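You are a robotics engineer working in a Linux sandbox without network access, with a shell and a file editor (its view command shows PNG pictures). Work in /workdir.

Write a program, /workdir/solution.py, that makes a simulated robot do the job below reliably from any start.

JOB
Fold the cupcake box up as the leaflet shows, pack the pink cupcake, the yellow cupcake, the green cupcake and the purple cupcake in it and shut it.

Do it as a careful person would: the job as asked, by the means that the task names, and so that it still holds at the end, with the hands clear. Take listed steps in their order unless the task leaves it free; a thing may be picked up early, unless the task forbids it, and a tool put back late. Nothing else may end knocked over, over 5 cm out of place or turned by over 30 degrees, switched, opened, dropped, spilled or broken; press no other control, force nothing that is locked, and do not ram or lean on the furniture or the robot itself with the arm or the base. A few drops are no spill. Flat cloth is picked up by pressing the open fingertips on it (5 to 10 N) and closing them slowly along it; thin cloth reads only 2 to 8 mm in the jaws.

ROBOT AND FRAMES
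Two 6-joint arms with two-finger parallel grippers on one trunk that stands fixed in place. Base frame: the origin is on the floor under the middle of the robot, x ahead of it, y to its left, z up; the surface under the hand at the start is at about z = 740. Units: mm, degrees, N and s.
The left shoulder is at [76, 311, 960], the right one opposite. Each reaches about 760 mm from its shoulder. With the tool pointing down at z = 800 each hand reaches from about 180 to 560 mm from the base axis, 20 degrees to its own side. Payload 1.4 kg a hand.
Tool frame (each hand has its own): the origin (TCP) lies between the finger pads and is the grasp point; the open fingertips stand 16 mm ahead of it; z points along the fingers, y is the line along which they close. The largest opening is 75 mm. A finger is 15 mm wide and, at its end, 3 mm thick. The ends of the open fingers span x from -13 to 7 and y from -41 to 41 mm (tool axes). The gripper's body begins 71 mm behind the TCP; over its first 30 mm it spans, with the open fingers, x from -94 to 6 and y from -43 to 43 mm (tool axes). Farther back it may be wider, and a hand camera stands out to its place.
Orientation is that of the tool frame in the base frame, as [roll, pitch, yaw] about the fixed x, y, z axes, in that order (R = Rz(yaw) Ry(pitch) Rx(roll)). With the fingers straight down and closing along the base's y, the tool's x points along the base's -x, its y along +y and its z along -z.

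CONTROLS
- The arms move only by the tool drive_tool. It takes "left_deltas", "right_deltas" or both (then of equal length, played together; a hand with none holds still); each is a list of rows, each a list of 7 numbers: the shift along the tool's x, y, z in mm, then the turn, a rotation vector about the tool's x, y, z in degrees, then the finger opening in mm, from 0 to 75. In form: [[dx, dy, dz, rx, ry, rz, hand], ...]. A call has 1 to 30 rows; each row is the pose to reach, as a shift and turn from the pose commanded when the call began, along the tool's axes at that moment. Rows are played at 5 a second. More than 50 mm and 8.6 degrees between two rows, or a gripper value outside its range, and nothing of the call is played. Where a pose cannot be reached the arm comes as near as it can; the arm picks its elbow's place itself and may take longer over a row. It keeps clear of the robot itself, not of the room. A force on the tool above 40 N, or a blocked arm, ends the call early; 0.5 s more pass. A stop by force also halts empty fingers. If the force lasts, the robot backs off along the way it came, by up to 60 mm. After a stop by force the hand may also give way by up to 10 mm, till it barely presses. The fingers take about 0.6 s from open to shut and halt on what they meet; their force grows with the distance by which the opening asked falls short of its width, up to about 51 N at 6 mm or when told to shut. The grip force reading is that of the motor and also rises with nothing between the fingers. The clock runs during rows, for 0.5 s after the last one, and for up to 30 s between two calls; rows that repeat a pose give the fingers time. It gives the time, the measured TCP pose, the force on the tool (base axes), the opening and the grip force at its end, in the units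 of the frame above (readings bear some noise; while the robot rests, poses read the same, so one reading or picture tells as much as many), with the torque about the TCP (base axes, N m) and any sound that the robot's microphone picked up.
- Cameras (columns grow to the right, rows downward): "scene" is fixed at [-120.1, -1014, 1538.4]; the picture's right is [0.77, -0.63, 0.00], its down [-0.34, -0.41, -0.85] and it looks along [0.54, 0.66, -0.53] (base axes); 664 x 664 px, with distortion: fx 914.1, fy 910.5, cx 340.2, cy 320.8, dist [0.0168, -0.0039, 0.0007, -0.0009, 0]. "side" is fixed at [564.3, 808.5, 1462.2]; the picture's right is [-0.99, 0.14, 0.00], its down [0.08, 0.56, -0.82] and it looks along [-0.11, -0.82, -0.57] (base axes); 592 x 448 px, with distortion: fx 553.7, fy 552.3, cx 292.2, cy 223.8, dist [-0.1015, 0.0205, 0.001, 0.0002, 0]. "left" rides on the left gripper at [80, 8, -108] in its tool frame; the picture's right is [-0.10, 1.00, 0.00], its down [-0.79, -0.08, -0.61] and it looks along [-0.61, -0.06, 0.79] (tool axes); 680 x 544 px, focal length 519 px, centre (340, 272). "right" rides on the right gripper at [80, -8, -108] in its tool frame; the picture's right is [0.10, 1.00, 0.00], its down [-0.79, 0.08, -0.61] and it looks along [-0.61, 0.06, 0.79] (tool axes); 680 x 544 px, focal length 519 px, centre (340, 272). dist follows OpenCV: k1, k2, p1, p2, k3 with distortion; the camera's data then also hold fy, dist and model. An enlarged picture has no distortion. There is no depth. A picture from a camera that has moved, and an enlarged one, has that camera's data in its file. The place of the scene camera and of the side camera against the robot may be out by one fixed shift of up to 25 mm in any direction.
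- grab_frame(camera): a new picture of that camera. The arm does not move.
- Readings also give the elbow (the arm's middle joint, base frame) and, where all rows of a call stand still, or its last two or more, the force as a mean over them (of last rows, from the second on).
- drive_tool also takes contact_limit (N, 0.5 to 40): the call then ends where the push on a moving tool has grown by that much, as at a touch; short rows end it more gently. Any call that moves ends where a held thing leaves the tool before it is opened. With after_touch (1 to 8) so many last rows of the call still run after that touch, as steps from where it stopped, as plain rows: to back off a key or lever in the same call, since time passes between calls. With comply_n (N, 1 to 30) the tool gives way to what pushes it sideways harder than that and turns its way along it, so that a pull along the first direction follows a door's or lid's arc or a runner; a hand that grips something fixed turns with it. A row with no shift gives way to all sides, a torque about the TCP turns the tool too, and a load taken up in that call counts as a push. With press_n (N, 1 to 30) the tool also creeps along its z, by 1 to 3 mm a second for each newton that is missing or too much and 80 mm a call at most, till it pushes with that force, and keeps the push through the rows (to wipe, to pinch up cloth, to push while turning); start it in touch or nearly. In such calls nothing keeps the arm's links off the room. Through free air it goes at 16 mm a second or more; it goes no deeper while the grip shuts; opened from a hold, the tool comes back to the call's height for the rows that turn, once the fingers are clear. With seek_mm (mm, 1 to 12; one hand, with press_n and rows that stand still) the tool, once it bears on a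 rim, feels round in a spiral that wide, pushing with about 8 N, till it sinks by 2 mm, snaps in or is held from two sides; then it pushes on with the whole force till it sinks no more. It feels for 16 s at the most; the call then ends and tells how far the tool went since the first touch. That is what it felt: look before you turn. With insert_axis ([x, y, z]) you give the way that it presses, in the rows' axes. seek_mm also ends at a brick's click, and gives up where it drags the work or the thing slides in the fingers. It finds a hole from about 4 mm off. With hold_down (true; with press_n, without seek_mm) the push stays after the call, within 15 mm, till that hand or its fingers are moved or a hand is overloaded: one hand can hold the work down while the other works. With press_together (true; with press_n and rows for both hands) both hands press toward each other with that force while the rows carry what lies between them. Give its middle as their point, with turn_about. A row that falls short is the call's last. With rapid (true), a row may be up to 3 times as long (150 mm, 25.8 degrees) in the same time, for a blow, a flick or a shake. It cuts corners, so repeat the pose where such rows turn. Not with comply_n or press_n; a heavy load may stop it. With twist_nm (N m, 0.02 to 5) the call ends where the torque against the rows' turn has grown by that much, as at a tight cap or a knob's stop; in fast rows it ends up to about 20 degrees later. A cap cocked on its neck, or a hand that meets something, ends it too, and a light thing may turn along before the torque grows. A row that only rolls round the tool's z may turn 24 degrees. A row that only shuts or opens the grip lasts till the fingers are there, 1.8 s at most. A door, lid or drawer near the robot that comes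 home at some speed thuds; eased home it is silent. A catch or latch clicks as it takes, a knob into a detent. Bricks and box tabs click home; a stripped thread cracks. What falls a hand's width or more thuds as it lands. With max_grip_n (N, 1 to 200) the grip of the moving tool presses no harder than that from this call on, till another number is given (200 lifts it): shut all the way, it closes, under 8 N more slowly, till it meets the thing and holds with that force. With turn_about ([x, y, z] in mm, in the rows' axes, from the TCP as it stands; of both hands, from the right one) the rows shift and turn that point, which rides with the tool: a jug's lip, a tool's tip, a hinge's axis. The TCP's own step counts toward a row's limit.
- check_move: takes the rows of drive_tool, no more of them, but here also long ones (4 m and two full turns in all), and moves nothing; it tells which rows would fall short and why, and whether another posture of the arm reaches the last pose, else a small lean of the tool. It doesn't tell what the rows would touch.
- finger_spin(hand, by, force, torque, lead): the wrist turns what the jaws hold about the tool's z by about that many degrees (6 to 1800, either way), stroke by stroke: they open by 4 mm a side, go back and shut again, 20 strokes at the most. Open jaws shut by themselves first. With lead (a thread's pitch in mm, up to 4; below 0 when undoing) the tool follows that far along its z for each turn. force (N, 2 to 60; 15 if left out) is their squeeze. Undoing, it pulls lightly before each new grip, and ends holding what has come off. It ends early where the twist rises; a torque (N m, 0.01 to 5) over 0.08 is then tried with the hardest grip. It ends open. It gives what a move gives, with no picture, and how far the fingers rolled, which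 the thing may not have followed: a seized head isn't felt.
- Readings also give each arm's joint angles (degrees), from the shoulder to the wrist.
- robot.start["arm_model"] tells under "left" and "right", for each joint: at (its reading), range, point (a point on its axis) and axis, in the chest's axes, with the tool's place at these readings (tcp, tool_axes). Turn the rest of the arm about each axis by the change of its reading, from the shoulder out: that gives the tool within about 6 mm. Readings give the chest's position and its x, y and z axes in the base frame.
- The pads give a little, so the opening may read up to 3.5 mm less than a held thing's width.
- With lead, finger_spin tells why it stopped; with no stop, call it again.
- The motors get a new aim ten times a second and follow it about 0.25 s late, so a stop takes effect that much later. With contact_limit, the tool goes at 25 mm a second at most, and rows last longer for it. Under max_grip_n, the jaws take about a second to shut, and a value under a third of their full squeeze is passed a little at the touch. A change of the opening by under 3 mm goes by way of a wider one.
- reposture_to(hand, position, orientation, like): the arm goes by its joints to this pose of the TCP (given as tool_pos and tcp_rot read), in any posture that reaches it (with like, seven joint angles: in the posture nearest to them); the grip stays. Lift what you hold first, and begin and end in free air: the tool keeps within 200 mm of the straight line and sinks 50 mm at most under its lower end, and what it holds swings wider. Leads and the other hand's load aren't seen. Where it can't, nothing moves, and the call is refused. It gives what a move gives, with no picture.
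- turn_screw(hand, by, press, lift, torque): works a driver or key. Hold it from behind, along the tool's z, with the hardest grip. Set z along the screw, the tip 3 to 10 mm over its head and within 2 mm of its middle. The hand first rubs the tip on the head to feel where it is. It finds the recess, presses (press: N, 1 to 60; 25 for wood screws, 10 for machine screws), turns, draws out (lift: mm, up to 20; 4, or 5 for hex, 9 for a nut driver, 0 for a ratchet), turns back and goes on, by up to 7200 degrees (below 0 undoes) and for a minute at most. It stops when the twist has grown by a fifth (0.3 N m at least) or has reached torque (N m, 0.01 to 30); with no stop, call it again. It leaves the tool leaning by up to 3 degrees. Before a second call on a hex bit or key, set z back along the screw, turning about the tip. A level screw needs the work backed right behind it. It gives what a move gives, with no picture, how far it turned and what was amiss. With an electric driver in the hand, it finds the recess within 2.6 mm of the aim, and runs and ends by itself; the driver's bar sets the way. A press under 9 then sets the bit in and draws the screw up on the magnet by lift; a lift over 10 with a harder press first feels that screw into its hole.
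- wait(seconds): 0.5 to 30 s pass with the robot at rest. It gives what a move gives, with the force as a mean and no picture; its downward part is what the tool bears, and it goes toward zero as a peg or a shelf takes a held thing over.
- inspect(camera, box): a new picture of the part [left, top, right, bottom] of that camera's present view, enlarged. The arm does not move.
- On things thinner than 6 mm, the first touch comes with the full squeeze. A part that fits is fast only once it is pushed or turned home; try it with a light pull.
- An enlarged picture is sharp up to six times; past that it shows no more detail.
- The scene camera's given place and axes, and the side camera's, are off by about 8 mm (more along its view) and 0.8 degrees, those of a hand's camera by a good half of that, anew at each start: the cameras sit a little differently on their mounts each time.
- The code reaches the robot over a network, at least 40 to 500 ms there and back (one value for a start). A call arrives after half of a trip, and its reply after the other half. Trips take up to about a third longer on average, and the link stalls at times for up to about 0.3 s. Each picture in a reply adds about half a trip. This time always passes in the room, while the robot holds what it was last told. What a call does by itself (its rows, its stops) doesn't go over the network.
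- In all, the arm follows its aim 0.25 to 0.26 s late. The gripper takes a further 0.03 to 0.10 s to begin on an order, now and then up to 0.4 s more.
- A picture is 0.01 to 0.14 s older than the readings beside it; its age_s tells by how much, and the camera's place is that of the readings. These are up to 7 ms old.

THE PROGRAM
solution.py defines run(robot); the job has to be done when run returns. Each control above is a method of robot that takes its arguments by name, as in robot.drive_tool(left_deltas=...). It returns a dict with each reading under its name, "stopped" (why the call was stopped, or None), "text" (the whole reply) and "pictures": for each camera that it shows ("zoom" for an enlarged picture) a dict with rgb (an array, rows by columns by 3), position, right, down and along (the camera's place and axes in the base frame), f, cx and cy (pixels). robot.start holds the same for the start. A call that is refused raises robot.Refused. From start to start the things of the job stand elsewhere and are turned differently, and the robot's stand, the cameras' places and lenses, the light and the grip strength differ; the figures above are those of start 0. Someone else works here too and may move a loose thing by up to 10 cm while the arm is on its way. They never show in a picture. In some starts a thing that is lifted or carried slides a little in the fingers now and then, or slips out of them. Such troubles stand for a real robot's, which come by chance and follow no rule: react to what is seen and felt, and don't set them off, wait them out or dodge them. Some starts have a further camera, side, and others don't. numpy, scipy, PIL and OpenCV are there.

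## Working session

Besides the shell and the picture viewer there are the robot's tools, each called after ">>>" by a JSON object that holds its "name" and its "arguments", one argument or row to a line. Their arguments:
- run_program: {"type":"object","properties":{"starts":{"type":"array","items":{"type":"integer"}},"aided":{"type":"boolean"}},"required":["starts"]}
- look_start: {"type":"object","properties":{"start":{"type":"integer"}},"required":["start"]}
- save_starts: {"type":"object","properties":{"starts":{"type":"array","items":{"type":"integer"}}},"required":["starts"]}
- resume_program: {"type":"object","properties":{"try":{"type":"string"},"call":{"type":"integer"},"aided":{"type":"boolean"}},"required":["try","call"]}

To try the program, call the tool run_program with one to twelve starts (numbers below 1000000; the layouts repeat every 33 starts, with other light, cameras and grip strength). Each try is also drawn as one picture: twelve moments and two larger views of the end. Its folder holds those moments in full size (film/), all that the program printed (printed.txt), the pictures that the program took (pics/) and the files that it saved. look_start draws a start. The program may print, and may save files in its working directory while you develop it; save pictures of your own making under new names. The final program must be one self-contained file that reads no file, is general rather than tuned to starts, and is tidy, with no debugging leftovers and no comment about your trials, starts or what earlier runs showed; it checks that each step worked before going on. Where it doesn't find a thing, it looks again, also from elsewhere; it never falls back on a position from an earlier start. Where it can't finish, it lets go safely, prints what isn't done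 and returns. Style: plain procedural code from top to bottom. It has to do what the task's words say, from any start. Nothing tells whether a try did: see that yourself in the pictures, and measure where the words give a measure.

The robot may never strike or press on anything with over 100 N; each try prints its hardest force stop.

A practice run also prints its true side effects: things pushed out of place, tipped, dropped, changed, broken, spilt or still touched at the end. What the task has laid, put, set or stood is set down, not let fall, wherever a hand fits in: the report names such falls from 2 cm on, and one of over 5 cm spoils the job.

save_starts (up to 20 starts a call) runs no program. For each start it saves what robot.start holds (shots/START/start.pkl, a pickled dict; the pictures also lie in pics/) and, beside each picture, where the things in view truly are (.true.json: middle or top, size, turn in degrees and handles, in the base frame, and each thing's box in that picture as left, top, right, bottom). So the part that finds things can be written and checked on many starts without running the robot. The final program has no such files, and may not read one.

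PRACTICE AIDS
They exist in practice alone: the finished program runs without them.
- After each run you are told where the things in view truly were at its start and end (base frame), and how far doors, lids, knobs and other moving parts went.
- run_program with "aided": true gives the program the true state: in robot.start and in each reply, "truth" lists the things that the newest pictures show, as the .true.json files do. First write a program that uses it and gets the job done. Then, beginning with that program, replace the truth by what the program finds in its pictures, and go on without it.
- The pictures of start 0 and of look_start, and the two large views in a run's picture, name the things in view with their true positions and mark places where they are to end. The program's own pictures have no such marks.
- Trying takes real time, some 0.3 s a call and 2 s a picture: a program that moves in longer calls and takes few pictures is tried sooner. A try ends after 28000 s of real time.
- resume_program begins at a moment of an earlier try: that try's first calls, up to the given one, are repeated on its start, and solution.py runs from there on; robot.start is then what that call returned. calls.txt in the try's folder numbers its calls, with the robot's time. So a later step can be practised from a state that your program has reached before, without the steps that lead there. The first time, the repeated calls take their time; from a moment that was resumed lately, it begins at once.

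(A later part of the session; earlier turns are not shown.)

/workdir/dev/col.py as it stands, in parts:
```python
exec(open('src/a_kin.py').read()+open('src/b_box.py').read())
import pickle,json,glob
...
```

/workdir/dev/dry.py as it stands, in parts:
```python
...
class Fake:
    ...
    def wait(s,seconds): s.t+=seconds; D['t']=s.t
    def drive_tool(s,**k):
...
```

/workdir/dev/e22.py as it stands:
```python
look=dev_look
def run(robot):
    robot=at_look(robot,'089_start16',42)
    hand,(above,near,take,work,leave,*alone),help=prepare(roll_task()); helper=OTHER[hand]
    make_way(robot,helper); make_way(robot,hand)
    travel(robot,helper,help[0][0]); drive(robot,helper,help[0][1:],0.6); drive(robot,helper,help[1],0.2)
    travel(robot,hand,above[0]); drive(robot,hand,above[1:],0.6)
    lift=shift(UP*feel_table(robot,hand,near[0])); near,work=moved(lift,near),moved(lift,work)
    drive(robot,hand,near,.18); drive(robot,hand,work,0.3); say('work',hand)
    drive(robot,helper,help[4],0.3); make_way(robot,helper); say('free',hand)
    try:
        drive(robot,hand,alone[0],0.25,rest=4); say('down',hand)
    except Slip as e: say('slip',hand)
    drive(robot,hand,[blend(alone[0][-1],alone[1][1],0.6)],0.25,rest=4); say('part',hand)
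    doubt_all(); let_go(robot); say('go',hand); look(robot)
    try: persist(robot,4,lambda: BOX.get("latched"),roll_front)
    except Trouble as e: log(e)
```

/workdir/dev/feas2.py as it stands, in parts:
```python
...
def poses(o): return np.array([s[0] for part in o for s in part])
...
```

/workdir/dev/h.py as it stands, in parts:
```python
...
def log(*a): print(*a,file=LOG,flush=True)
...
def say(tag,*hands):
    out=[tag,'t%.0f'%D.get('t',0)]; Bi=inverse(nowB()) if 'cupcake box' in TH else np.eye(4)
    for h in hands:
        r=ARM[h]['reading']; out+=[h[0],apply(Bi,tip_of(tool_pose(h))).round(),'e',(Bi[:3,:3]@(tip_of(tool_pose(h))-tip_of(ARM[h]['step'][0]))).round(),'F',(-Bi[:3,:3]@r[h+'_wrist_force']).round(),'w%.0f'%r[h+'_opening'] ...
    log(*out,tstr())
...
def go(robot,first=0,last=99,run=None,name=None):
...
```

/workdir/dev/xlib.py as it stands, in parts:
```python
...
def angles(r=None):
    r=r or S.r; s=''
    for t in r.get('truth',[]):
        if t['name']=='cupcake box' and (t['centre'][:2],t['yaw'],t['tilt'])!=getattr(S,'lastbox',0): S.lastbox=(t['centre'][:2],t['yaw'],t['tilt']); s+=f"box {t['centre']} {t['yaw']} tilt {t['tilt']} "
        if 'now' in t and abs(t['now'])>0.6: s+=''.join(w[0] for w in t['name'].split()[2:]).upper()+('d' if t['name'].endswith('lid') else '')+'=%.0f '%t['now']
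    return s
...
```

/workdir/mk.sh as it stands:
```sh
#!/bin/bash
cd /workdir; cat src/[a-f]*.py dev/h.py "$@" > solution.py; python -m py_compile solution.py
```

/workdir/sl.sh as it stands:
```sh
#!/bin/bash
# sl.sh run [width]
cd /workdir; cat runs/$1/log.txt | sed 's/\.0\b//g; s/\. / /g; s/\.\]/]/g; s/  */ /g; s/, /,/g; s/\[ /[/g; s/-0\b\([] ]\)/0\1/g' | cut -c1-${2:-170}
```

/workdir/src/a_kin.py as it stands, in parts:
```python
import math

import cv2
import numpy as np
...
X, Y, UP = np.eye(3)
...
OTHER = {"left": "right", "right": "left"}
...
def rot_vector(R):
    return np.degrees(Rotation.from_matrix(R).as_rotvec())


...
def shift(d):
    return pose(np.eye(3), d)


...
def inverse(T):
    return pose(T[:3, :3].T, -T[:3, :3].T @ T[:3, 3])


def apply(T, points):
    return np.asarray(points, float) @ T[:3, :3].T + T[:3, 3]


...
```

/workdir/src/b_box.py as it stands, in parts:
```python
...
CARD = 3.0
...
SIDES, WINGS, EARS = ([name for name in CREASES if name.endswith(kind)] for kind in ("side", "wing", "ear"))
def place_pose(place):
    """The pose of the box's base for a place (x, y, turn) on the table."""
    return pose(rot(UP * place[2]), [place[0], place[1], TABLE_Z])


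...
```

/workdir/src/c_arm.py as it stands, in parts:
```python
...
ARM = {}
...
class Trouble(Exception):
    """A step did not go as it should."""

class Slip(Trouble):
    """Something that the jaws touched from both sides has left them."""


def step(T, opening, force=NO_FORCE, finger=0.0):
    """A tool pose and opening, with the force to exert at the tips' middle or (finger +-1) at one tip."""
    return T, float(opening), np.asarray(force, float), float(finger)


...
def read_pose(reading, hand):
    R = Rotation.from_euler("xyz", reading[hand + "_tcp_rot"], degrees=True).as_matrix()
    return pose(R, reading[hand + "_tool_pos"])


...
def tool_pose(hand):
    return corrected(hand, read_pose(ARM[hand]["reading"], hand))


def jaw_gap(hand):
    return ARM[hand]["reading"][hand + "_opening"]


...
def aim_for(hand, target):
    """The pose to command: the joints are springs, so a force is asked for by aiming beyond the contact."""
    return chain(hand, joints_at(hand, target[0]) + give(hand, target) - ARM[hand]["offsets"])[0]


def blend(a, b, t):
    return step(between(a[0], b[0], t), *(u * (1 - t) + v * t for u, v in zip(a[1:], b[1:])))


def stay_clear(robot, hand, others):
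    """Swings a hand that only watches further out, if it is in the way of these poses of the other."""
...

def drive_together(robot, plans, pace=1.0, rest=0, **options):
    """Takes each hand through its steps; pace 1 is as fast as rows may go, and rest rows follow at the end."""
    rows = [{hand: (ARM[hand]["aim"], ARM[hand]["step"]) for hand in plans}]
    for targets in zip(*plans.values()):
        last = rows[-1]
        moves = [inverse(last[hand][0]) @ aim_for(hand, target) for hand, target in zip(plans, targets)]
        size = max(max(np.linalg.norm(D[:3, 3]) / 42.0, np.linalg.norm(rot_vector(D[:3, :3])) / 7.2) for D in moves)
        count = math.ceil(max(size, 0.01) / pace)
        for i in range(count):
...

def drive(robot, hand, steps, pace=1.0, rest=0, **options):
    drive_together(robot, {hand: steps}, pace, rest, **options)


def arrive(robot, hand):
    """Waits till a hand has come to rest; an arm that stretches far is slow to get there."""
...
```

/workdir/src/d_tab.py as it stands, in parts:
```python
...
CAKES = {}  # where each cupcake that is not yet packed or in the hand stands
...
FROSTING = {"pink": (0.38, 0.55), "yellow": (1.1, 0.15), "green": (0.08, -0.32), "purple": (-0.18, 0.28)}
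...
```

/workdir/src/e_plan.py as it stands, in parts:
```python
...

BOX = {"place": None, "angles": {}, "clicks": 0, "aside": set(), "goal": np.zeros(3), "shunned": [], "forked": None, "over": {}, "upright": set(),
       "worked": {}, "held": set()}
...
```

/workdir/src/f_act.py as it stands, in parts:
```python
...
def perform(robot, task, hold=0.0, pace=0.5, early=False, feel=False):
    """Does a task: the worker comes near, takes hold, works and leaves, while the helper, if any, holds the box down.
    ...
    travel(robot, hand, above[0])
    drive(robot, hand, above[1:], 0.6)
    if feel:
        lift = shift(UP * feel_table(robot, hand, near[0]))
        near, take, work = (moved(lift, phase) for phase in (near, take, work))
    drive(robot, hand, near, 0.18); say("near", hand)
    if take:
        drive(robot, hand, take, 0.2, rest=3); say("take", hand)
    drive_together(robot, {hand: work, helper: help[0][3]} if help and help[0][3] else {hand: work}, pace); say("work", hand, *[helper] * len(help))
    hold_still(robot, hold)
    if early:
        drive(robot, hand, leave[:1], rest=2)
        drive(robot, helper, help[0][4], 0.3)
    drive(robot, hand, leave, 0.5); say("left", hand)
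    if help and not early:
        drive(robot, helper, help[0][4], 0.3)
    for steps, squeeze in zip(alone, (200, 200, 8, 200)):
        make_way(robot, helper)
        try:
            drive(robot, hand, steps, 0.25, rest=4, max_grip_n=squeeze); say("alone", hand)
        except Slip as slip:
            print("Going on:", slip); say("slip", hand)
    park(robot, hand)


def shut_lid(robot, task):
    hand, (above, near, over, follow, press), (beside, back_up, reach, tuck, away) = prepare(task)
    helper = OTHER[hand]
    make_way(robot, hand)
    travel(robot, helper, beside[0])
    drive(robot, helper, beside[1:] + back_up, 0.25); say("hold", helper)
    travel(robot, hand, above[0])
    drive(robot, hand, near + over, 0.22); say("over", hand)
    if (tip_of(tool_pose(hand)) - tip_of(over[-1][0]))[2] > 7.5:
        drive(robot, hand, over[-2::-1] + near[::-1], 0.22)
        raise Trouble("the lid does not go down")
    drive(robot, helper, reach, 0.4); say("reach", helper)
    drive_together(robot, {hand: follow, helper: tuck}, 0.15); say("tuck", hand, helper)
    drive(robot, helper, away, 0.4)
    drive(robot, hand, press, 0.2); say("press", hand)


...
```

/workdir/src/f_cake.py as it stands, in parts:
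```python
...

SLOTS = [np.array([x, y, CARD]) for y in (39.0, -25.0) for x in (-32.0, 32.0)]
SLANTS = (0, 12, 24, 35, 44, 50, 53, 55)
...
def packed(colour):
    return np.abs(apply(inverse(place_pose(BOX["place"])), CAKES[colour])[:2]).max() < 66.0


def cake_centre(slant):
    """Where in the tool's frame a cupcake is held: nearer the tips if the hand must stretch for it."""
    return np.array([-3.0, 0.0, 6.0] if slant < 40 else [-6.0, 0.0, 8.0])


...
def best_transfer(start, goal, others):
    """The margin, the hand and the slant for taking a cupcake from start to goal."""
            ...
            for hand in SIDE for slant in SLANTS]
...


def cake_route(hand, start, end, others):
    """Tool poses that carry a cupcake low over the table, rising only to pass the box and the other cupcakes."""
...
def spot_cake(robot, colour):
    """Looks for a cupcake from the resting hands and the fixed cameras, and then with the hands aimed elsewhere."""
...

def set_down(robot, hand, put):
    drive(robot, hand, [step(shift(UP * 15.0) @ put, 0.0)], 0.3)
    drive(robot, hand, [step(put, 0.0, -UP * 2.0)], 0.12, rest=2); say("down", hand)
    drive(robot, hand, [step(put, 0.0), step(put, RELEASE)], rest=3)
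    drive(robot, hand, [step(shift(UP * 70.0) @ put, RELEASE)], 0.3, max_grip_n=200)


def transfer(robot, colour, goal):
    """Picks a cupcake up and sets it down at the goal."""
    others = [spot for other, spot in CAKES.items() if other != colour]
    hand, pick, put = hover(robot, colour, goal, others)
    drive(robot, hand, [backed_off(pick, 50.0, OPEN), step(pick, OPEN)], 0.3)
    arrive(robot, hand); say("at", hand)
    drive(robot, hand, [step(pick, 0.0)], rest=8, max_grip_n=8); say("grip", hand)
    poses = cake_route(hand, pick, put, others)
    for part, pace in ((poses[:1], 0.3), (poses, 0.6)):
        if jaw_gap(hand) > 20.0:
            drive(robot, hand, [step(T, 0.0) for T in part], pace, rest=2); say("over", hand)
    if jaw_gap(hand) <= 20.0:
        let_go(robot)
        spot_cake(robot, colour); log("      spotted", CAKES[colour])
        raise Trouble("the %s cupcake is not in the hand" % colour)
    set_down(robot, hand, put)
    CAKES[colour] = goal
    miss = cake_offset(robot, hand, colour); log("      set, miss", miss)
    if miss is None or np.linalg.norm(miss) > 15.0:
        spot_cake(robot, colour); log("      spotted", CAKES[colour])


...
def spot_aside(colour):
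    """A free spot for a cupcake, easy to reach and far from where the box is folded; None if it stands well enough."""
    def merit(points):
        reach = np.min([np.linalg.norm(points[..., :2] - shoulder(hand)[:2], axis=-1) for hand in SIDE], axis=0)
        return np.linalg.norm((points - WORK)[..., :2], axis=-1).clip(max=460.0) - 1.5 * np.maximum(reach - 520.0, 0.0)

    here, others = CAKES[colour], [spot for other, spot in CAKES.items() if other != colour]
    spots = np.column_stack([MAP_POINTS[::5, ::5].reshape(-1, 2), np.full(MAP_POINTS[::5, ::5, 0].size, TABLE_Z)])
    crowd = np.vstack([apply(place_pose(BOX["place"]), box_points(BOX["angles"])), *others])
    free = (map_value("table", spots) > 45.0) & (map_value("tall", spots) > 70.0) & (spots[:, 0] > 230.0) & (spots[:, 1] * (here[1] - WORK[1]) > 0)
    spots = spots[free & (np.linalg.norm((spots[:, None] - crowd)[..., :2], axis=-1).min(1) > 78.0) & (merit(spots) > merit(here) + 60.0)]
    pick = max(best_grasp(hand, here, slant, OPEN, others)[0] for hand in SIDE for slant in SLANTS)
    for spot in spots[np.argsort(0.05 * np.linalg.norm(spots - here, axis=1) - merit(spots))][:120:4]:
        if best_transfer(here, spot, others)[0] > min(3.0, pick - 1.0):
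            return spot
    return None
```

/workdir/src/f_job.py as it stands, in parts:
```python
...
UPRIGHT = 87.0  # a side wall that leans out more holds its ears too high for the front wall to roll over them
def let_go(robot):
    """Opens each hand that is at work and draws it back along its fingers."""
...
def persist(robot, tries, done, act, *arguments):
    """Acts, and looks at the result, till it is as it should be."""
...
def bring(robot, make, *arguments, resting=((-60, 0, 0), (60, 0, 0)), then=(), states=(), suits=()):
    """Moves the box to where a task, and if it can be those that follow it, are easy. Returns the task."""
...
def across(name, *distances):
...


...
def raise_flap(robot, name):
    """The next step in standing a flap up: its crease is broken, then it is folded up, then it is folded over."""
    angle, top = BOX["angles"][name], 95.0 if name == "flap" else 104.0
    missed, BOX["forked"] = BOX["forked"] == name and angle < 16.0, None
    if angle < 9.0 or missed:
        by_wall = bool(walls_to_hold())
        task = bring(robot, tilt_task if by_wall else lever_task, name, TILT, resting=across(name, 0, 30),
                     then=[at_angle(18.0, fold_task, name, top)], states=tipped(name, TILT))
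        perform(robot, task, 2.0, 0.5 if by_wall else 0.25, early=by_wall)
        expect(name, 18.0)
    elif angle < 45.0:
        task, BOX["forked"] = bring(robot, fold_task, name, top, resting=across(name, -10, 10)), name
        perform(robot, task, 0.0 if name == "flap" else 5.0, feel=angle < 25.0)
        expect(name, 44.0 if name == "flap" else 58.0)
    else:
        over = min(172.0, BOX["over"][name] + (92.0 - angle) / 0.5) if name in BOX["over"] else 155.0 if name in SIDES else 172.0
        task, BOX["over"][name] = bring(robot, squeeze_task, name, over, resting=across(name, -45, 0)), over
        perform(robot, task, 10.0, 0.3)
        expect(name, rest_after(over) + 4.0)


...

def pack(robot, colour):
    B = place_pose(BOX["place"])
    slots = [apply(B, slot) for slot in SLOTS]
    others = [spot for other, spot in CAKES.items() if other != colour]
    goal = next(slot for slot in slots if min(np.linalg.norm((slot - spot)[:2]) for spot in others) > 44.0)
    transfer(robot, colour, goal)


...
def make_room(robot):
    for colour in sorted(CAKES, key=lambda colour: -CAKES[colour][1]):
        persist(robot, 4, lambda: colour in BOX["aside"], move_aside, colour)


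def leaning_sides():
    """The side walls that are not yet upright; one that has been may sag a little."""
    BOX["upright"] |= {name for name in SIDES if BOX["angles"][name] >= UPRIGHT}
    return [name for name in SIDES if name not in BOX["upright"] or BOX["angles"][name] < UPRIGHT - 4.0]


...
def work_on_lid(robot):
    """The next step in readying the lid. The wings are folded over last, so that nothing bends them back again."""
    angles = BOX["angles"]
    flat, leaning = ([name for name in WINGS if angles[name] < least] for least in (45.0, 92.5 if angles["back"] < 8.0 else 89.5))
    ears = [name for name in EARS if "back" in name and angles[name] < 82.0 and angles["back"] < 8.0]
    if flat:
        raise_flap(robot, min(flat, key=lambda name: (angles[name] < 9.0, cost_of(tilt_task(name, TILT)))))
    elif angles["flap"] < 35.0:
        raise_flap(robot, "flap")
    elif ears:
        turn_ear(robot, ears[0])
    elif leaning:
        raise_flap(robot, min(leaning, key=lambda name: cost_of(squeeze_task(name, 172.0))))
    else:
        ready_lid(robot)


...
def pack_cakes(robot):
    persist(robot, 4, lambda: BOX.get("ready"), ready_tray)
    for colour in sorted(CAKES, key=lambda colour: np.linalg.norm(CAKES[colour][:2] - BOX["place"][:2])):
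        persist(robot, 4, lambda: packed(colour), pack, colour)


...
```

```bash
cd /workdir; ./sl.sh 092_start16 200
```

```text
 way right [3,66] margin 11
 felt -2.3
work t1450 r [2 -60 36] e [0 1 2] F [1 1 -4] w60 box(331,-1,741,1 t0) F=90 T=80 I=11 
free t1456 r [2 -60 36] e [0 2 1] F [0 -1 -2] w60 
down t1463 r [-1 -60 14] e [-2 -3 -4] F [0 0 -3] w42 box(331,-4,741,1 t0) rs=90 T=98 I=43 
part t1465 r [0 -72 18] e [-2 4 -2] F [1 0 -1] w18 box(330,7,743,1 t1) F=89 T=80 I=88 
go t1468 r [-7 -56 75] e [-2 -1 -3] F [-1 0 1] w38 box(329,-12,774,2 t19) F=86 B=5 T=74 I=64 lfe=89 
 fit q0.87 ['right front ear'] moved 12
look n43 c577 t1483 box(335,-10,741,3 t0) F=51 T=56 I=45 
== roll_task () t1483
 place [322 -10 2] -> [[320,-40,0]] 0.4s
 way left [1] margin 16
near t1499 l [79 -32 36] e [-2 0 1] F [0 -1 0] w40 rs=88 
take t1501 l [74 -33 35] e [0 -2 0] F [-1 1 -1] w2 box(338,-11,742,3 t0) rs=92 
work t1503 l [75 -33 38] e [1 0 3] F [-1 1 1] w2 box(337,-39,743,1 t1) 
left t1504 l [75 -17 80] e [0 -2 -1] F [-1 1 1] w40 box(337,-39,741,1 t0) rs=88 B=4 
look n44 c588 t1510 
 carried 1 [323 -40 0] for [320 -40 0]
 way right [1,37] margin 12
hold t1522 l [4 123 5] e [0 0 -2] F [0 -3 -16] w0 box(337,-39,746,1 t3) L=0 
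near t1532 r [0 -84 61] e [-1 -2 0] F [2 0 -2] w75 
 ODD ['stopped in row 21 (right hand): the held thing left the tool; the commanded pose is now the measured one']
TROUBLE an arm was held up: stopped in row 21 (right hand): the held thing left the tool; the commanded pose is now the measured one
state t1537 l [7 122 8] e [0 0 0] F [0 0 0] w0 r [-1 -64 37] e [0 0 0] F [2 1 -1] w46 box(335,-40,741,0 t0) F=83 B=1 T=68 I=54 
anchor t1548 l [-28 301 293] e [0 0 -1] F [0 -1 0] w75 box(336,-21,741,3 t0) F=52 B=4 T=56 I=46 
anchor t1556 r [-108 -198 338] e [0 1 -1] F [-1 1 1] w75 
 fit q0.86 ['right front ear'] moved 19
look n45 c614 I~42(46) t1566 
== roll_task () t1566
 place [322 -22 2] -> [[360,-80,15]] 0.2s
 way left [8] margin 16
near t1580 l [81 39 36] e [-1 2 0] F [1 -1 0] w40 
take t1581 l [74 38 36] e [2 0 1] F [-1 0 -2] w2 box(341,-21,742,2 t0) rs=92 
work t1583 l [75 38 36] e [-1 2 1] F [1 -4 -1] w2 box(376,-78,742,16 t0) 
left t1585 l [76 53 81] e [-1 -2 -1] F [-1 2 1] w40 box(377,-78,741,16 t0) rs=88 
look n46 c624 t1588 
 carried 1 [362 -80 15] for [360 -80 15]
 way right [5,23] margin 15
hold t1604 l [5 123 1] e [0 2 -3] F [0 -1 -17] w0 box(376,-78,746,16 t3) 
near t1611 r [3 -84 63] e [1 0 2] F [-2 1 1] w75 
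 ODD ['stopped in row 23 (right hand): the held thing left the tool; the commanded pose is now the measured one']
TROUBLE an arm was held up: stopped in row 23 (right hand): the held thing left the tool; the commanded pose is now the measured one
state t1617 l [4 119 6] e [0 0 0] F [0 0 0] w0 r [2 -63 30] e [0 0 0] F [1 0 -1] w45 box(377,-79,741,16 t0) F=86 B=2 T=72 I=59 
anchor t1630 l [-30 356 303] e [1 0 2] F [1 0 0] w75 box(369,-61,741,15 t0) F=52 B=4 T=56 I=45 
anchor t1634 r [-117 -203 297] e [1 0 -2] F [0 0 0] w75 
 fit q0.84 ['right front ear'] moved 19
look n47 c649 T~62(56) I~42(45) t1643 
== roll_task () t1643
 place [355 -62 14] -> [[400,-40,30]] 0.3s
 way left [1] margin 16
near t1656 l [80 -32 36] e [-1 1 1] F [1 -1 -1] w40 
take t1658 l [74 -33 36] e [0 0 2] F [0 0 -1] w2 box(372,-61,742,15 t0) rs=92 
work t1660 l [78 -32 38] e [-3 0 3] F [1 -2 1] w2 box(412,-41,742,30 t1) 
left t1661 l [79 -15 80] e [-2 -2 -1] F [-1 2 0] w40 box(413,-40,741,30 t0) rs=88 
look n48 c660 t1667 
 carried 1 [399 -43 29] for [400 -40 30]
 way right [5,23] margin 14
hold t1683 l [4 122 1] e [0 2 -3] F [0 -2 -16] w0 box(412,-40,746,30 t3) 
near t1690 r [2 -86 58] e [0 -1 -3] F [-1 0 0] w75 
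 ODD ['stopped in row 24 (right hand): the held thing left the tool; the commanded pose is now the measured one']
TROUBLE an arm was held up: stopped in row 24 (right hand): the held thing left the tool; the commanded pose is now the measured one
state t1696 l [4 115 7] e [0 0 0] F [-1 1 0] w0 r [2 -65 29] e [0 0 0] F [2 0 -2] w40 box(412,-40,741,30 t0) F=87 B=2 T=75 I=61 
anchor t1710 l [24 337 299] e [1 0 1] F [0 1 0] w75 box(399,-27,741,29 t0) F=52 B=4 T=56 I=45 
anchor t1715 r [-248 -159 307] e [0 0 1] F [1 1 -1] w74 
 fit q0.88 ['right front ear'] moved 19
look n49 c686 I~51(45) t1724 
== roll_task () t1724
 place [385 -29 28] -> [[360,-160,15]] 0.3s
 way left [20] margin 16
near t1738 l [-75 38 37] e [0 2 2] F [0 -1 0] w40 
take t1740 l [-75 38 37] e [-1 0 2] F [1 0 -2] w2 box(401,-27,742,29 t0) ls=92 
work t1742 l [-78 36 38] e [3 0 3] F [0 -2 -1] w2 box(383,-153,742,17 t0) 
left t1743 l [-82 53 80] e [-1 -2 -1] F [0 1 0] w40 box(383,-153,741,17 t0) ls=90 
look n50 c698 I~50(45) t1751 
 carried 1 [367 -156 16] for [360 -160 15]
 way right [5,115] margin 13
hold t1763 l [1 172 4] e [-2 1 -2] F [-1 -2 -17] w0 box(383,-153,746,17 t3) 
near t1770 r [0 -85 60] e [-1 -1 -2] F [0 1 1] w74 
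 ODD ['stopped in row 21 (right hand): the held thing left the tool; the commanded pose is now the measured one']
TROUBLE an arm was held up: stopped in row 21 (right hand): the held thing left the tool; the commanded pose is now the measured one
state t1775 l [2 170 7] e [0 0 0] F [0 -2 -2] w0 r [1 -68 36] e [0 0 0] F [1 1 0] w42 box(384,-153,742,17 t0) F=85 B=0 T=70 I=56 
anchor t1786 l [29 412 309] e [0 0 -1] F [0 0 0] w75 box(376,-137,741,15 t0) F=52 B=4 T=56 I=45 
anchor t1791 r [-159 -128 288] e [0 0 1] F [1 2 -1] w75 
 fit q0.87 ['right front ear','left front ear'] moved 18
look n51 c722 T~61(56) I~42(45) t1801 
it did not work in 4 tries
```

```bash
cd /workdir; head -12 src/a_kin.py; python - <<'E'
def sub(f,a,b,n=1):
    s=open(f).read(); assert s.count(a)>=1,(f,a); open(f,'w').write(s.replace(a,b) if n==0 else s.replace(a,b,n))
A='src/f_act.py'; J='src/f_job.py'; C='src/c_arm.py'
sub(C,'''class Slip(Trouble):
    """Something that the jaws touched from both sides has left them."""


''','')
s=open(C).read()
a=s.index('def drive_together'); b=s.index('def drive(robot')
s=s[:a]+'''def rows_for(plans, pace):
    """The aim and the step of each hand, row by row; pace 1 is as fast as rows may go."""
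    rows = [{hand: (ARM[hand]["aim"], ARM[hand]["step"]) for hand in plans}]
    for targets in zip(*plans.values()):
        last = rows[-1]
        moves = [inverse(last[hand][0]) @ aim_for(hand, target) for hand, target in zip(plans, targets)]
        size = max(max(np.linalg.norm(D[:3, 3]) / 42.0, np.linalg.norm(rot_vector(D[:3, :3])) / 7.2) for D in moves)
        count = math.ceil(max(size, 0.01) / pace)
        for i in range(count):
            steps = {hand: blend(last[hand][1], target, (i + 1) / count) for hand, target in zip(plans, targets)}
            rows.append({hand: (aim_for(hand, steps[hand]), steps[hand]) for hand in plans})
    return rows


def play(robot, rows, options):
    """Plays rows in one call. Returns why it was cut short, or None."""
    for hand in rows[0]:
        deltas = [(inverse(ARM[hand]["aim"]) @ row[hand][0], row[hand][1][1]) for row in rows]
        options = {**options, hand + "_deltas": [[*D[:3, 3].tolist(), *rot_vector(D[:3, :3]).tolist(), opening] for D, opening in deltas]}
        ARM[hand]["aim"], ARM[hand]["step"] = rows[-1][hand]
        ARM[hand]["watches"] = None
    try:
        reading = robot.drive_tool(**options)
    except robot.Refused as refusal:
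        reading = {**robot.wait(seconds=0.5), "stopped": str(refusal)}
    for arm in ARM.values():
        arm["reading"] = reading
    BOX["clicks"] += reading["text"].count("click")
    return reading["stopped"] or ("it fell short" if "would meet" in reading["text"] or "out of reach" in reading["text"] else None)


def drive_together(robot, plans, pace=1.0, rest=0, slips=0, **options):
    """Takes each hand through its steps, with rest rows at the end.

    Card that is only pushed may slip off a finger, which stops the call: the hands go on after so many such stops."""
    rows = rows_for(plans, pace)
    rows += [rows[-1]] * rest
    for hand in plans:
        stay_clear(robot, OTHER[hand], np.array([row[hand][0] for row in rows]))
    for first in range(1, len(rows), 24):
        why = play(robot, rows[first:first + 24], options)
        if why:
            busy = {hand: arm["step"] for hand, arm in ARM.items() if arm["watches"] is None}
            for hand, arm in ARM.items():
                arm["aim"], arm["step"], arm["adrift"] = read_pose(arm["reading"], hand), step(tool_pose(hand), arm["step"][1]), True
            slip = re.search(r"row (\\d+).*left the tool", why)
            if not (slip and slips):
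                raise Trouble("an arm was held up: " + why)
            rows = rows[first + int(slip[1]) - 1:]; say("slip", *busy)
            plans = {hand: [row[hand][1] if hand in row else busy[hand] for row in rows] for hand in busy}
            return drive_together(robot, plans, pace, 0, slips - 1, **options)


'''+s[b:]
open(C,'w').write(s)
sub(A,'''        try:
            drive(robot, hand, steps, 0.25, rest=4, max_grip_n=squeeze); say("alone", hand)
        except Slip as slip:
            print("Going on:", slip); say("slip", hand)
''','''        drive(robot, hand, steps, 0.25, rest=4, slips=3, max_grip_n=squeeze); say("alone", hand)
''')
sub(A,'''    drive_together(robot, {hand: work, helper: help[0][3]} if help and help[0][3] else {hand: work}, pace); say(''','''    plans = {hand: work, helper: help[0][3]} if help and help[0][3] else {hand: work}
    drive_together(robot, plans, pace, slips=0 if take else 3); say(''')
sub(A,'drive(robot, hand, leave, 0.5); say("left"','drive(robot, hand, leave, 0.5, slips=3); say("left"')
sub(A,'drive(robot, hand, near + over, 0.22); say','drive(robot, hand, near + over, 0.22, slips=3); say')
sub(A,'{hand: follow, helper: tuck}, 0.15)','{hand: follow, helper: tuck}, 0.15, slips=3)')
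sub(A,'drive(robot, hand, press, 0.2)','drive(robot, hand, press, 0.2, slips=3)')
sub('src/a_kin.py','import math\n','import math\nimport re\n')
sub('dev/e22.py','''    try:
        drive(robot,hand,alone[0],0.25,rest=4); say('down',hand)
    except Slip as e: say('slip',hand)
''','''    drive(robot,hand,alone[0],0.25,rest=4,slips=3); say('down',hand)
''')
E
./mk.sh dev/e22.py
```

```text
import math

import cv2
import numpy as np
from scipy import ndimage
from scipy.optimize import least_squares
from scipy.spatial.transform import Rotation

TABLE_Z = 740.0
X, Y, UP = np.eye(3)
SIDE = {"left": 1.0, "right": -1.0}
OTHER = {"left": "right", "right": "left"}
```

>>> {"name": "resume_program", "arguments": {
  "try": "089_start16",
  "call": 550,
  "aided": true
}}

```text
start 16: the program ran to its end; ended at 1565 s after 60 calls; force stops 0; side effects: none; picture: runs/093_start16/film.png
truly, at the start (base frame, mm): cupcake box middle [340.0, -202.0, 741.0], turned -57.0 degrees; pink cupcake middle [680.0, 144.0, 761.0], turned 165.0 degrees; cupcake box inside top [341.0, -201.0, 743.0], turned -57.0 degrees; yellow cupcake middle [366.0, 39.0, 761.0], turned 138.0 degrees; green cupcake middle [558.0, 85.0, 761.0], turned -34.0 degrees; purple cupcake middle [708.0, 2.0, 761.0], turned 148.0 degrees; cupcake box right side middle [397.0, -288.0, 741.0], turned to -0.0 degrees (shut 90.0, open 0.0); cupcake box right front ear middle [307.0, -347.0, 741.0], turned to -0.0 degrees (shut 90.0, open 0.0); cupcake box front wall middle [250.0, -261.0, 741.0], turned to -0.0 degrees (shut 90.0, open 0.0); cupcake box right back ear middle [487.0, -228.0, 741.0], turned to 0.0 degrees (shut 90.0, open 0.0); cupcake box back wall middle [430.0,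 -142.0, 741.0], turned to -0.0 degrees (shut 90.0, open 0.0); cupcake box wall top middle [225.0, -278.0, 741.0], turned to -0.0 degrees (shut 90.0, open 0.0); cupcake box left side middle [283.0, -116.0, 741.0], turned to -0.0 degrees (shut 90.0, open 0.0); cupcake box inner wall middle [200.0, -294.0, 741.0], turned to -0.0 degrees (shut 90.0, open 0.0); cupcake box left front ear middle [194.0, -175.0, 741.0], turned to -0.0 degrees (shut 90.0, open 0.0); cupcake box left back ear middle [373.0, -56.0, 741.0], turned to 0.0 degrees (shut 90.0, open 0.0)
truly, at the end (base frame, mm): cupcake box middle [332.0, -40.0, 741.0], turned 2.0 degrees; pink cupcake middle [571.0, 283.0, 761.0], turned 124.0 degrees; cupcake box inside top [332.0, -39.0, 743.0], turned 2.0 degrees; yellow cupcake middle [490.0, 220.0, 761.0], turned 168.0 degrees; green cupcake middle [568.0, 207.0, 761.0], turned -36.0 degrees; purple cupcake middle [599.0, 178.0, 761.0], turned 113.0 degrees; cupcake box lid flap middle [322.0, 269.0, 745.0], turned to 0.5 degrees (shut 90.0, open 0.0); cupcake box lid middle [326.0, 171.0, 744.0], turned to -2.1 degrees (shut 90.0, open 0.0); cupcake box left lid wing middle [233.0, 171.0, 745.0], turned to 0.8 degrees (shut 90.0, open 0.0); cupcake box wall top middle [335.0, -119.0, 795.0], turned to 90.1 degrees (shut 90.0, open 0.0); cupcake box left front ear middle [288.0, -120.0, 768.0], turned to 89.6 degrees (shut 90.0, open 0.0); cupcake box right lid wing middle [418.0, 177.0, 745.0], turned to 0.9 degrees (shut 90.0, open 0.0); cupcake box front wall middle [335.0, -122.0, 768.0], turned to 89.5 degrees (shut 90.0, open 0.0); cupcake box inner wall middle [335.0, -115.0, 768.0], turned to 89.2 degrees (shut 90.0, open 0.0); cupcake box left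 back ear middle [282.0, 37.0, 768.0], turned to 87.9 degrees (shut 90.0, open 0.0); cupcake box left side middle [256.0, -43.0, 768.0], turned to 89.4 degrees (shut 90.0, open 0.0)
truly, parts that move: cupcake box right side turns from 90 (shut) to 0 (open) degrees: -0 at the start, -0 to 92 on the way, 89.2 at the end; cupcake box right front ear turns from 90 (shut) to 0 (open) degrees: -0 at the start, -0 to 90.5 on the way, 89.6 at the end; cupcake box front wall turns from 90 (shut) to 0 (open) degrees: -0 at the start, -0 to 90.5 on the way, 89.5 at the end; cupcake box right back ear turns from 90 (shut) to 0 (open) degrees: 0 at the start, 0 to 88.3 on the way, 87.2 at the end; cupcake box back wall turns from 90 (shut) to 0 (open) degrees: -0 at the start, -0 to 5.6 on the way, 2.5 at the end; cupcake box wall top turns from 90 (shut) to 0 (open) degrees: -0 at the start, -0 to 97.8 on the way, 90.1 at the end; cupcake box left side turns from 90 (shut) to 0 (open) degrees: -0 at the start, -0 to 90.1 on the way, 89.4 at the end; cupcake box inner wall turns from 90 (shut) to 0 (open) degrees: -0 at the start, -0 to 109.1 on the way, 89.2 at the end
```

```bash
cd /workdir; ./sl.sh 093_start16 200
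```

```text
 way right [3,66] margin 11
 felt -2.3
work t1450 r [1 -61 36] e [-1 1 1] F [1 0 -3] w60 box(331,-1,741,1 t0) F=89 T=82 I=11 
free t1456 r [1 -60 36] e [-1 1 1] F [-1 1 -2] w60 
down t1463 r [-2 -59 15] e [-3 -5 -3] F [0 1 -3] w42 box(331,-6,741,1 t0) rs=90 T=98 I=42 
part t1464 r [0 -73 17] e [-2 3 -2] F [0 0 -2] w19 box(330,7,742,1 t1) T=82 I=85 
go t1468 r [-5 -58 74] e [-2 -1 -4] F [-1 0 0] w39 box(329,-10,762,1 t12) F=83 B=6 T=70 I=53 
look n43 c571 F~49(83) T~64(57) I~34(42) t1473 box(336,-5,741,3 t0) B=4 T=57 I=42 
== roll_task () t1473
 place [323 -5 2] -> [[320,-40,0]] 0.4s
 way left [1] margin 16
near t1484 l [81 -30 37] e [-1 1 1] F [0 -1 0] w41 rs=88 rfe=88 F=52 
take t1486 l [74 -31 37] e [1 -1 2] F [-1 0 -1] w2 box(340,-6,742,3 t0) rs=92 rfe=90 
work t1487 l [73 -32 37] e [-1 1 3] F [2 -3 0] w2 box(336,-39,742,1 t0) 
left t1489 l [75 -16 80] e [-1 -3 -1] F [0 1 1] w40 box(336,-40,741,1 t0) rs=88 
look n44 c581 T~65(57) I~35(42) t1493 
 carried 1 [323 -40 0] for [320 -40 0]
 way right [1,38] margin 12
hold t1505 l [2 122 5] e [-3 0 -2] F [0 -2 -18] w0 box(335,-39,746,1 t3) L=0 
near t1515 r [4 -84 62] e [1 -2 1] F [0 0 -1] w74 
work t1520 r [3 -59 30] e [0 1 1] F [0 6 -1] w41 l [2 122 5] e [-3 0 -2] F [0 -2 -16] w0 box(335,-39,742,1 t0) F=90 B=0 T=73 I=57 
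left t1520 r [3 -59 30] e [0 1 1] F [0 6 -1] w41 
alone t1530 r [4 -63 11] e [8 4 -8] F [0 0 -1] w42 box(342,-33,741,1 t0) F=86 B=3 I=66 lfe=89 
alone t1532 r [5 -79 15] e [1 -1 -7] F [-1 0 1] w8 box(334,-37,749,1 t3) F=90 T=71 I=109 
alone t1535 r [5 -79 12] e [-1 -3 -3] F [-1 0 0] w9 box(332,-39,747,1 t3) 
alone t1539 r [3 -58 90] e [-3 -3 -3] F [0 0 0] w75 box(332,-40,741,2 t0) T=77 I=102 
look n45 c600 T~68(77) I~86(102) t1546 L=-2 
== rim_task (-76,25) t1546
 place [318 -41 1] -> [] 0.2s
 way right [1] margin 15
 ODD ['heard: click,click']
near t1557 r [-1 -71 53] e [-2 3 -5] F [0 0 -20] w0 T=90 I=89 
work t1557 r [-1 -71 53] e [-2 3 -5] F [0 0 -20] w0 
left t1561 r [0 -75 120] e [-1 -1 -3] F [1 0 0] w0 
look n46 c610 t1564 
```

```bash
cd /workdir; python - <<'E'
def sub(f,a,b,n=1):
    s=open(f).read(); assert s.count(a)>=1,(f,a); open(f,'w').write(s.replace(a,b) if n==0 else s.replace(a,b,n))
A='src/f_act.py'; J='src/f_job.py'; C='src/c_arm.py'; K='src/f_cake.py'; P='src/e_plan.py'
sub(K,'''    poses = cake_route(hand, pick, put, others)
    for part, pace in ((poses[:1], 0.3), (poses, 0.6)):
        if jaw_gap(hand) > 20.0:
            drive(robot, hand, [step(T, 0.0) for T in part], pace, rest=2); say("over", hand)
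    if jaw_gap(hand) <= 20.0:
        let_go(robot)
        spot_cake(robot, colour); log("      spotted", CAKES[colour])
        raise Trouble("the %s cupcake is not in the hand" % colour)
    set_down(robot, hand, put)
''','''    try:
        take_to(robot, hand, cake_route(hand, pick, put, others), put)
    except Trouble:
        if jaw_gap(hand) > 20.0:
            take_to(robot, hand, cake_route(hand, tool_pose(hand), pick, others), pick)
        let_go(robot)
        spot_cake(robot, colour); log("      spotted", CAKES[colour])
        raise
''')
sub(K,'''def set_down(robot, hand, put):
    drive(robot, hand, [step(shift(UP * 15.0) @ put, 0.0)], 0.3)
    drive(robot, hand, [step(put, 0.0, -UP * 2.0)], 0.12, rest=2); say("down", hand)
''','''def take_to(robot, hand, poses, put):
    """Carries the held cupcake through these poses and sets it down."""
    for part, pace in ((poses[:1], 0.3), (poses, 0.6), ([shift(UP * 15.0) @ put], 0.3)):
        if jaw_gap(hand) <= 20.0:
            raise Trouble("the cupcake is not in the hand")
        drive(robot, hand, [step(T, 0.0) for T in part], pace, rest=2); say("over", hand)
    drive(robot, hand, [step(put, 0.0, -UP * 2.0)], 0.12)
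    arrive(robot, hand); say("down", hand)
''')
sub(J,'''        persist(robot, 4, lambda: colour in BOX["aside"], move_aside, colour)
''','''        try:
            persist(robot, 3, lambda: colour in BOX["aside"], move_aside, colour)
        except Trouble as trouble:
            print("The %s cupcake stays where it is:" % colour, trouble); log("TROUBLE stays", colour)
''')
sub(J,'''def pack(robot, colour):
    B = place_pose(BOX["place"])
    slots = [apply(B, slot) for slot in SLOTS]
    others = [spot for other, spot in CAKES.items() if other != colour]
    goal = next(slot for slot in slots if min(np.linalg.norm((slot - spot)[:2]) for spot in others) > 44.0)
    transfer(robot, colour, goal)
''','''def pack_next(robot):
    """Puts the first cupcake that is not yet packed into a free place in the tray, or a later one that is in its way."""
    slots = apply(place_pose(BOX["place"]), SLOTS)
    gaps = np.linalg.norm((slots[:, None] - list(CAKES.values()))[..., :2], axis=-1).min(1)
    goal = slots[gaps.clip(max=44.0).argmax()]
    left_out = [colour for colour in FROSTING if not packed(colour)]
    transfer(robot, max(left_out, key=lambda colour: min(-1.5, best_transfer(CAKES[colour], goal, other_cakes(colour))[0])), goal)
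''')
sub(J,'''    for colour in sorted(CAKES, key=lambda colour: np.linalg.norm(CAKES[colour][:2] - BOX["place"][:2])):
        persist(robot, 4, lambda: packed(colour), pack, colour)
''','''    persist(robot, 10, lambda: all(map(packed, FROSTING)), pack_next)
''')
sub(K,'''SLOTS = [np.array([x, y, CARD]) for y in (39.0, -25.0) for x in (-32.0, 32.0)]''','''SLOTS = np.array([[x, y, CARD] for y in (39.0, -25.0) for x in (-32.0, 32.0)])''')
sub(K,'''def cake_centre(''','''def other_cakes(colour):
    return [spot for other, spot in CAKES.items() if other != colour]


def cake_centre(''')
sub(K,'''    others = [spot for other, spot in CAKES.items() if other != colour]
    hand, pick''','''    others = other_cakes(colour)
    hand, pick''')
sub(K,'''CAKES[colour], [spot for other, spot in CAKES.items() if other != colour]''','''CAKES[colour], other_cakes(colour)''')
sub(J,'''        over = min(172.0, BOX["over"][name] + (92.0 - angle) / 0.5) if name in BOX["over"] else 155.0 if name in SIDES else 172.0
        task, BOX["over"][name] = bring(robot, squeeze_task, name, over, resting=across(name, -45, 0)), over
        perform(robot, task, 10.0, 0.3)
''','''        over = 155.0 if name in SIDES and name not in BOX["squeezed"] else 172.0
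        perform(robot, bring(robot, squeeze_task, name, over, resting=across(name, -45, 0)), 10.0, 0.3)
        BOX["squeezed"].append(name)
''')
sub(P,'"over": {}','"squeezed": []')
sub(J,'''def leaning_sides():''','''def stands(name, best, least):
    """Whether a panel is at the best angle or, if squeezing it again and again does not get it there, at the least."""
    return BOX["angles"][name] >= max(least, best - max(0, BOX["squeezed"].count(name) - 2))


def leaning_sides():''')
sub(J,'''{name for name in SIDES if BOX["angles"][name] >= UPRIGHT}''','''{name for name in SIDES if stands(name, UPRIGHT, UPRIGHT - 3.0)}''')
sub(J,'''    flat, leaning = ([name for name in WINGS if angles[name] < least] for least in (45.0, 92.5 if angles["back"] < 8.0 else 89.5))
''','''    flat = [name for name in WINGS if angles[name] < 45.0]
    leaning = [name for name in WINGS if not stands(name, 92.5 if angles["back"] < 8.0 else 89.5, 89.5)]
''')
E
grep -n "FROSTING" src/d_tab.py | head -3; cat src/d_tab.py; for d in runs/08[89]_start*; do ./sl.sh ${d:5} 260 | grep "^over\|^down" | grep -oE "(pi|ye|gr|pu)\([^)]*\)" | grep -oE "t[0-9]+"; done | sort | uniq -c | sort -k2 | tr '\n' ' '
```

```text
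9:FROSTING = {"pink": (0.38, 0.55), "yellow": (1.1, 0.15), "green": (0.08, -0.32), "purple": (-0.18, 0.28)}
10:FROSTING_HEIGHT = 35.0
74:    miss = (view["colour"] - FROSTING[colour]) / (0.45 * np.linalg.norm(FROSTING[colour]))


# ---------------------------------------------------------------- the table and the cupcakes on it

MAP = {}  # for each cell, how far it is inside the table's edge, and how far from the things that stand about
MAP_POINTS = np.indices(MAP_SHAPE).transpose(1, 2, 0) * MAP_CELL + MAP_CORNER
CAKES = {}  # where each cupcake that is not yet packed or in the hand stands
CAKE = 22.0  # a cupcake is about a ball of this radius
FROSTING = {"pink": (0.38, 0.55), "yellow": (1.1, 0.15), "green": (0.08, -0.32), "purple": (-0.18, 0.28)}
FROSTING_HEIGHT = 35.0


def map_value(name, points):
    return sample(MAP[name], ((points[..., :2] - MAP_CORNER) / MAP_CELL)[..., ::-1], -50.0)


def best_span(coordinate, weights):
    """The interval of a coordinate over which the weights have the largest sum."""
    low = coordinate.min()
    total = np.r_[0.0, np.bincount(((coordinate - low) / MAP_CELL).astype(int), weights).cumsum()]
    end = (total - np.minimum.accumulate(total)).argmax()
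    return low + MAP_CELL * np.array([total[:end + 1].argmin(), end])


def fit_table(evidence):
    """How far each cell lies inside the rectangle that holds the most evidence."""
    points, weights = MAP_POINTS[::2, ::2].reshape(-1, 2), evidence[::2, ::2].ravel() - 0.01
    best = (-np.inf, None, None)
    for angle in np.arange(-45.0, 45.0, 1.5):
        axes = rot(UP * angle)[:2, :2]
        coordinates = (points @ axes).T
        inside, spans = [np.abs(c - np.median(c[weights > 0])) < 150.0 for c in coordinates], [None, None]
        for i in (0, 1, 0, 1):
            spans[i] = best_span(coordinates[i], weights * inside[1 - i])
            inside[i] = (coordinates[i] >= spans[i][0]) & (coordinates[i] < spans[i][1])
        best = max(best, (weights[inside[0] & inside[1]].sum(), axes, np.array(spans)), key=lambda fit: fit[0])
    coordinates = MAP_POINTS @ best[1]
    return np.minimum(coordinates - best[2][:, 0], best[2][:, 1] - coordinates).min(-1)


def map_table(views, place):
    """Finds the table's edges, and the things that stand on it: where no view shows the bare table."""
    blank = np.zeros(MAP_SHAPE, np.uint8)
    for panel in PANELS.values():
        cells = (apply(place_pose(place), panel["outline"])[:, :2] - MAP_CORNER) / MAP_CELL
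        cv2.fillPoly(blank, [np.round(cells[:, ::-1]).astype(np.int32)], 1)
    around = ndimage.distance_transform_edt(blank == 0) * MAP_CELL
    bare, floor, lit = np.zeros((3, *MAP_SHAPE))
    for view in views:
        warm, red = view["colour"][..., 0], view["colour"][..., 1]
        grey = (np.abs(warm) < 0.17) & (np.abs(red) < 0.1)
        near = (from_above(view, grey & (view["value"] > 65)) > 0.99) & (around > 20.0) & (around < 130.0)
        if near.sum() > 300:
            brightness = view["value"] / np.median(from_above(view, view["value"])[near])
            bare += from_above(view, grey & (brightness > 0.68) & (brightness < 1.22))
            floor += from_above(view, (warm > 0.4) & (red < 0.36 * warm) & (red > -0.1) & (brightness > 0.3))
            lit += from_above(view, (brightness > 1.22) | (np.abs(warm) > 0.25) & (brightness > 0.4))
    MAP["table"] = fit_table(np.where(around < 10.0, 0.3, np.clip(bare - 3.0 * floor, -2.0, 1.0)) * np.exp(-around / 250.0))
    things = (lit > 0.5) & (bare < 0.5) & (MAP["table"] > 25.0) & (around > 25.0)
    for cake in CAKES.values():
        things &= np.linalg.norm(MAP_POINTS - cake[:2], axis=-1) > 60.0
    labels, count = ndimage.label(ndimage.binary_opening(ndimage.binary_closing(things), iterations=2))
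    tall = np.zeros(MAP_SHAPE, np.uint8)
    for i in range(count):
        cells = np.argwhere(labels == i + 1)[:, ::-1].astype(np.int32)
        if len(cells) * MAP_CELL ** 2 > 1200.0:
            cv2.fillConvexPoly(tall, cv2.convexHull(cells), 1)
    tall[0, 0] = 1
    MAP["tall"] = ndimage.distance_transform_edt(tall == 0) * MAP_CELL


def frosting(view, colour):
    """How much each pixel looks like this frosting."""
    miss = (view["colour"] - FROSTING[colour]) / (0.45 * np.linalg.norm(FROSTING[colour]))
    if colour == "yellow":
        warm, red = view["colour"][..., 0], view["colour"][..., 1]
        return (warm > 0.8) & (red < 0.2 * warm) & (red > 0.0) & (view["value"] > 60)
    return ((miss ** 2).sum(-1) < 1.0) & (view["value"] > 45)


def find_cake(views, colour):
    """Where a cupcake stands, or None if these views do not show it."""
    evidence = sum(from_above(view, frosting(view, colour), FROSTING_HEIGHT) for view in views) * (MAP["table"] > 0)
    score = ndimage.gaussian_filter(evidence, 3.0) - ndimage.gaussian_filter(evidence, 9.0)
    cell = np.unravel_index(score.argmax(), MAP_SHAPE)
    if score[cell] < 0.22:
        return None
    weights = evidence * (np.linalg.norm(MAP_POINTS - MAP_POINTS[cell], axis=-1) < 32.0)
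    return np.r_[(MAP_POINTS * weights[..., None]).sum((0, 1)) / weights.sum(), TABLE_Z]
    155 t0     176 t1       5 t2       5 t3       3 t4       1 t5 
```

```bash
cd /workdir; cat mk.sh; wc -l src/*.py dev/h.py dev/e19.py; cat dev/e19.py; ./mk.sh dev/e19.py; python3 -c "import ast;ast.parse(open('solution.py').read())" && echo ok
```

```text
#!/bin/bash
cd /workdir; cat src/[a-f]*.py dev/h.py "$@" > solution.py; python -m py_compile solution.py
   142 src/a_kin.py
    52 src/b_box.py
   257 src/c_arm.py
   256 src/d_see.py
    89 src/d_tab.py
   169 src/e_plan.py
   520 src/f_act.py
   170 src/f_cake.py
   338 src/f_job.py
   292 src/f_k_look.py
   102 dev/h.py
     2 dev/e19.py
  2389 total
look=dev_look
def run(robot): go(robot,0,7)
ok
```

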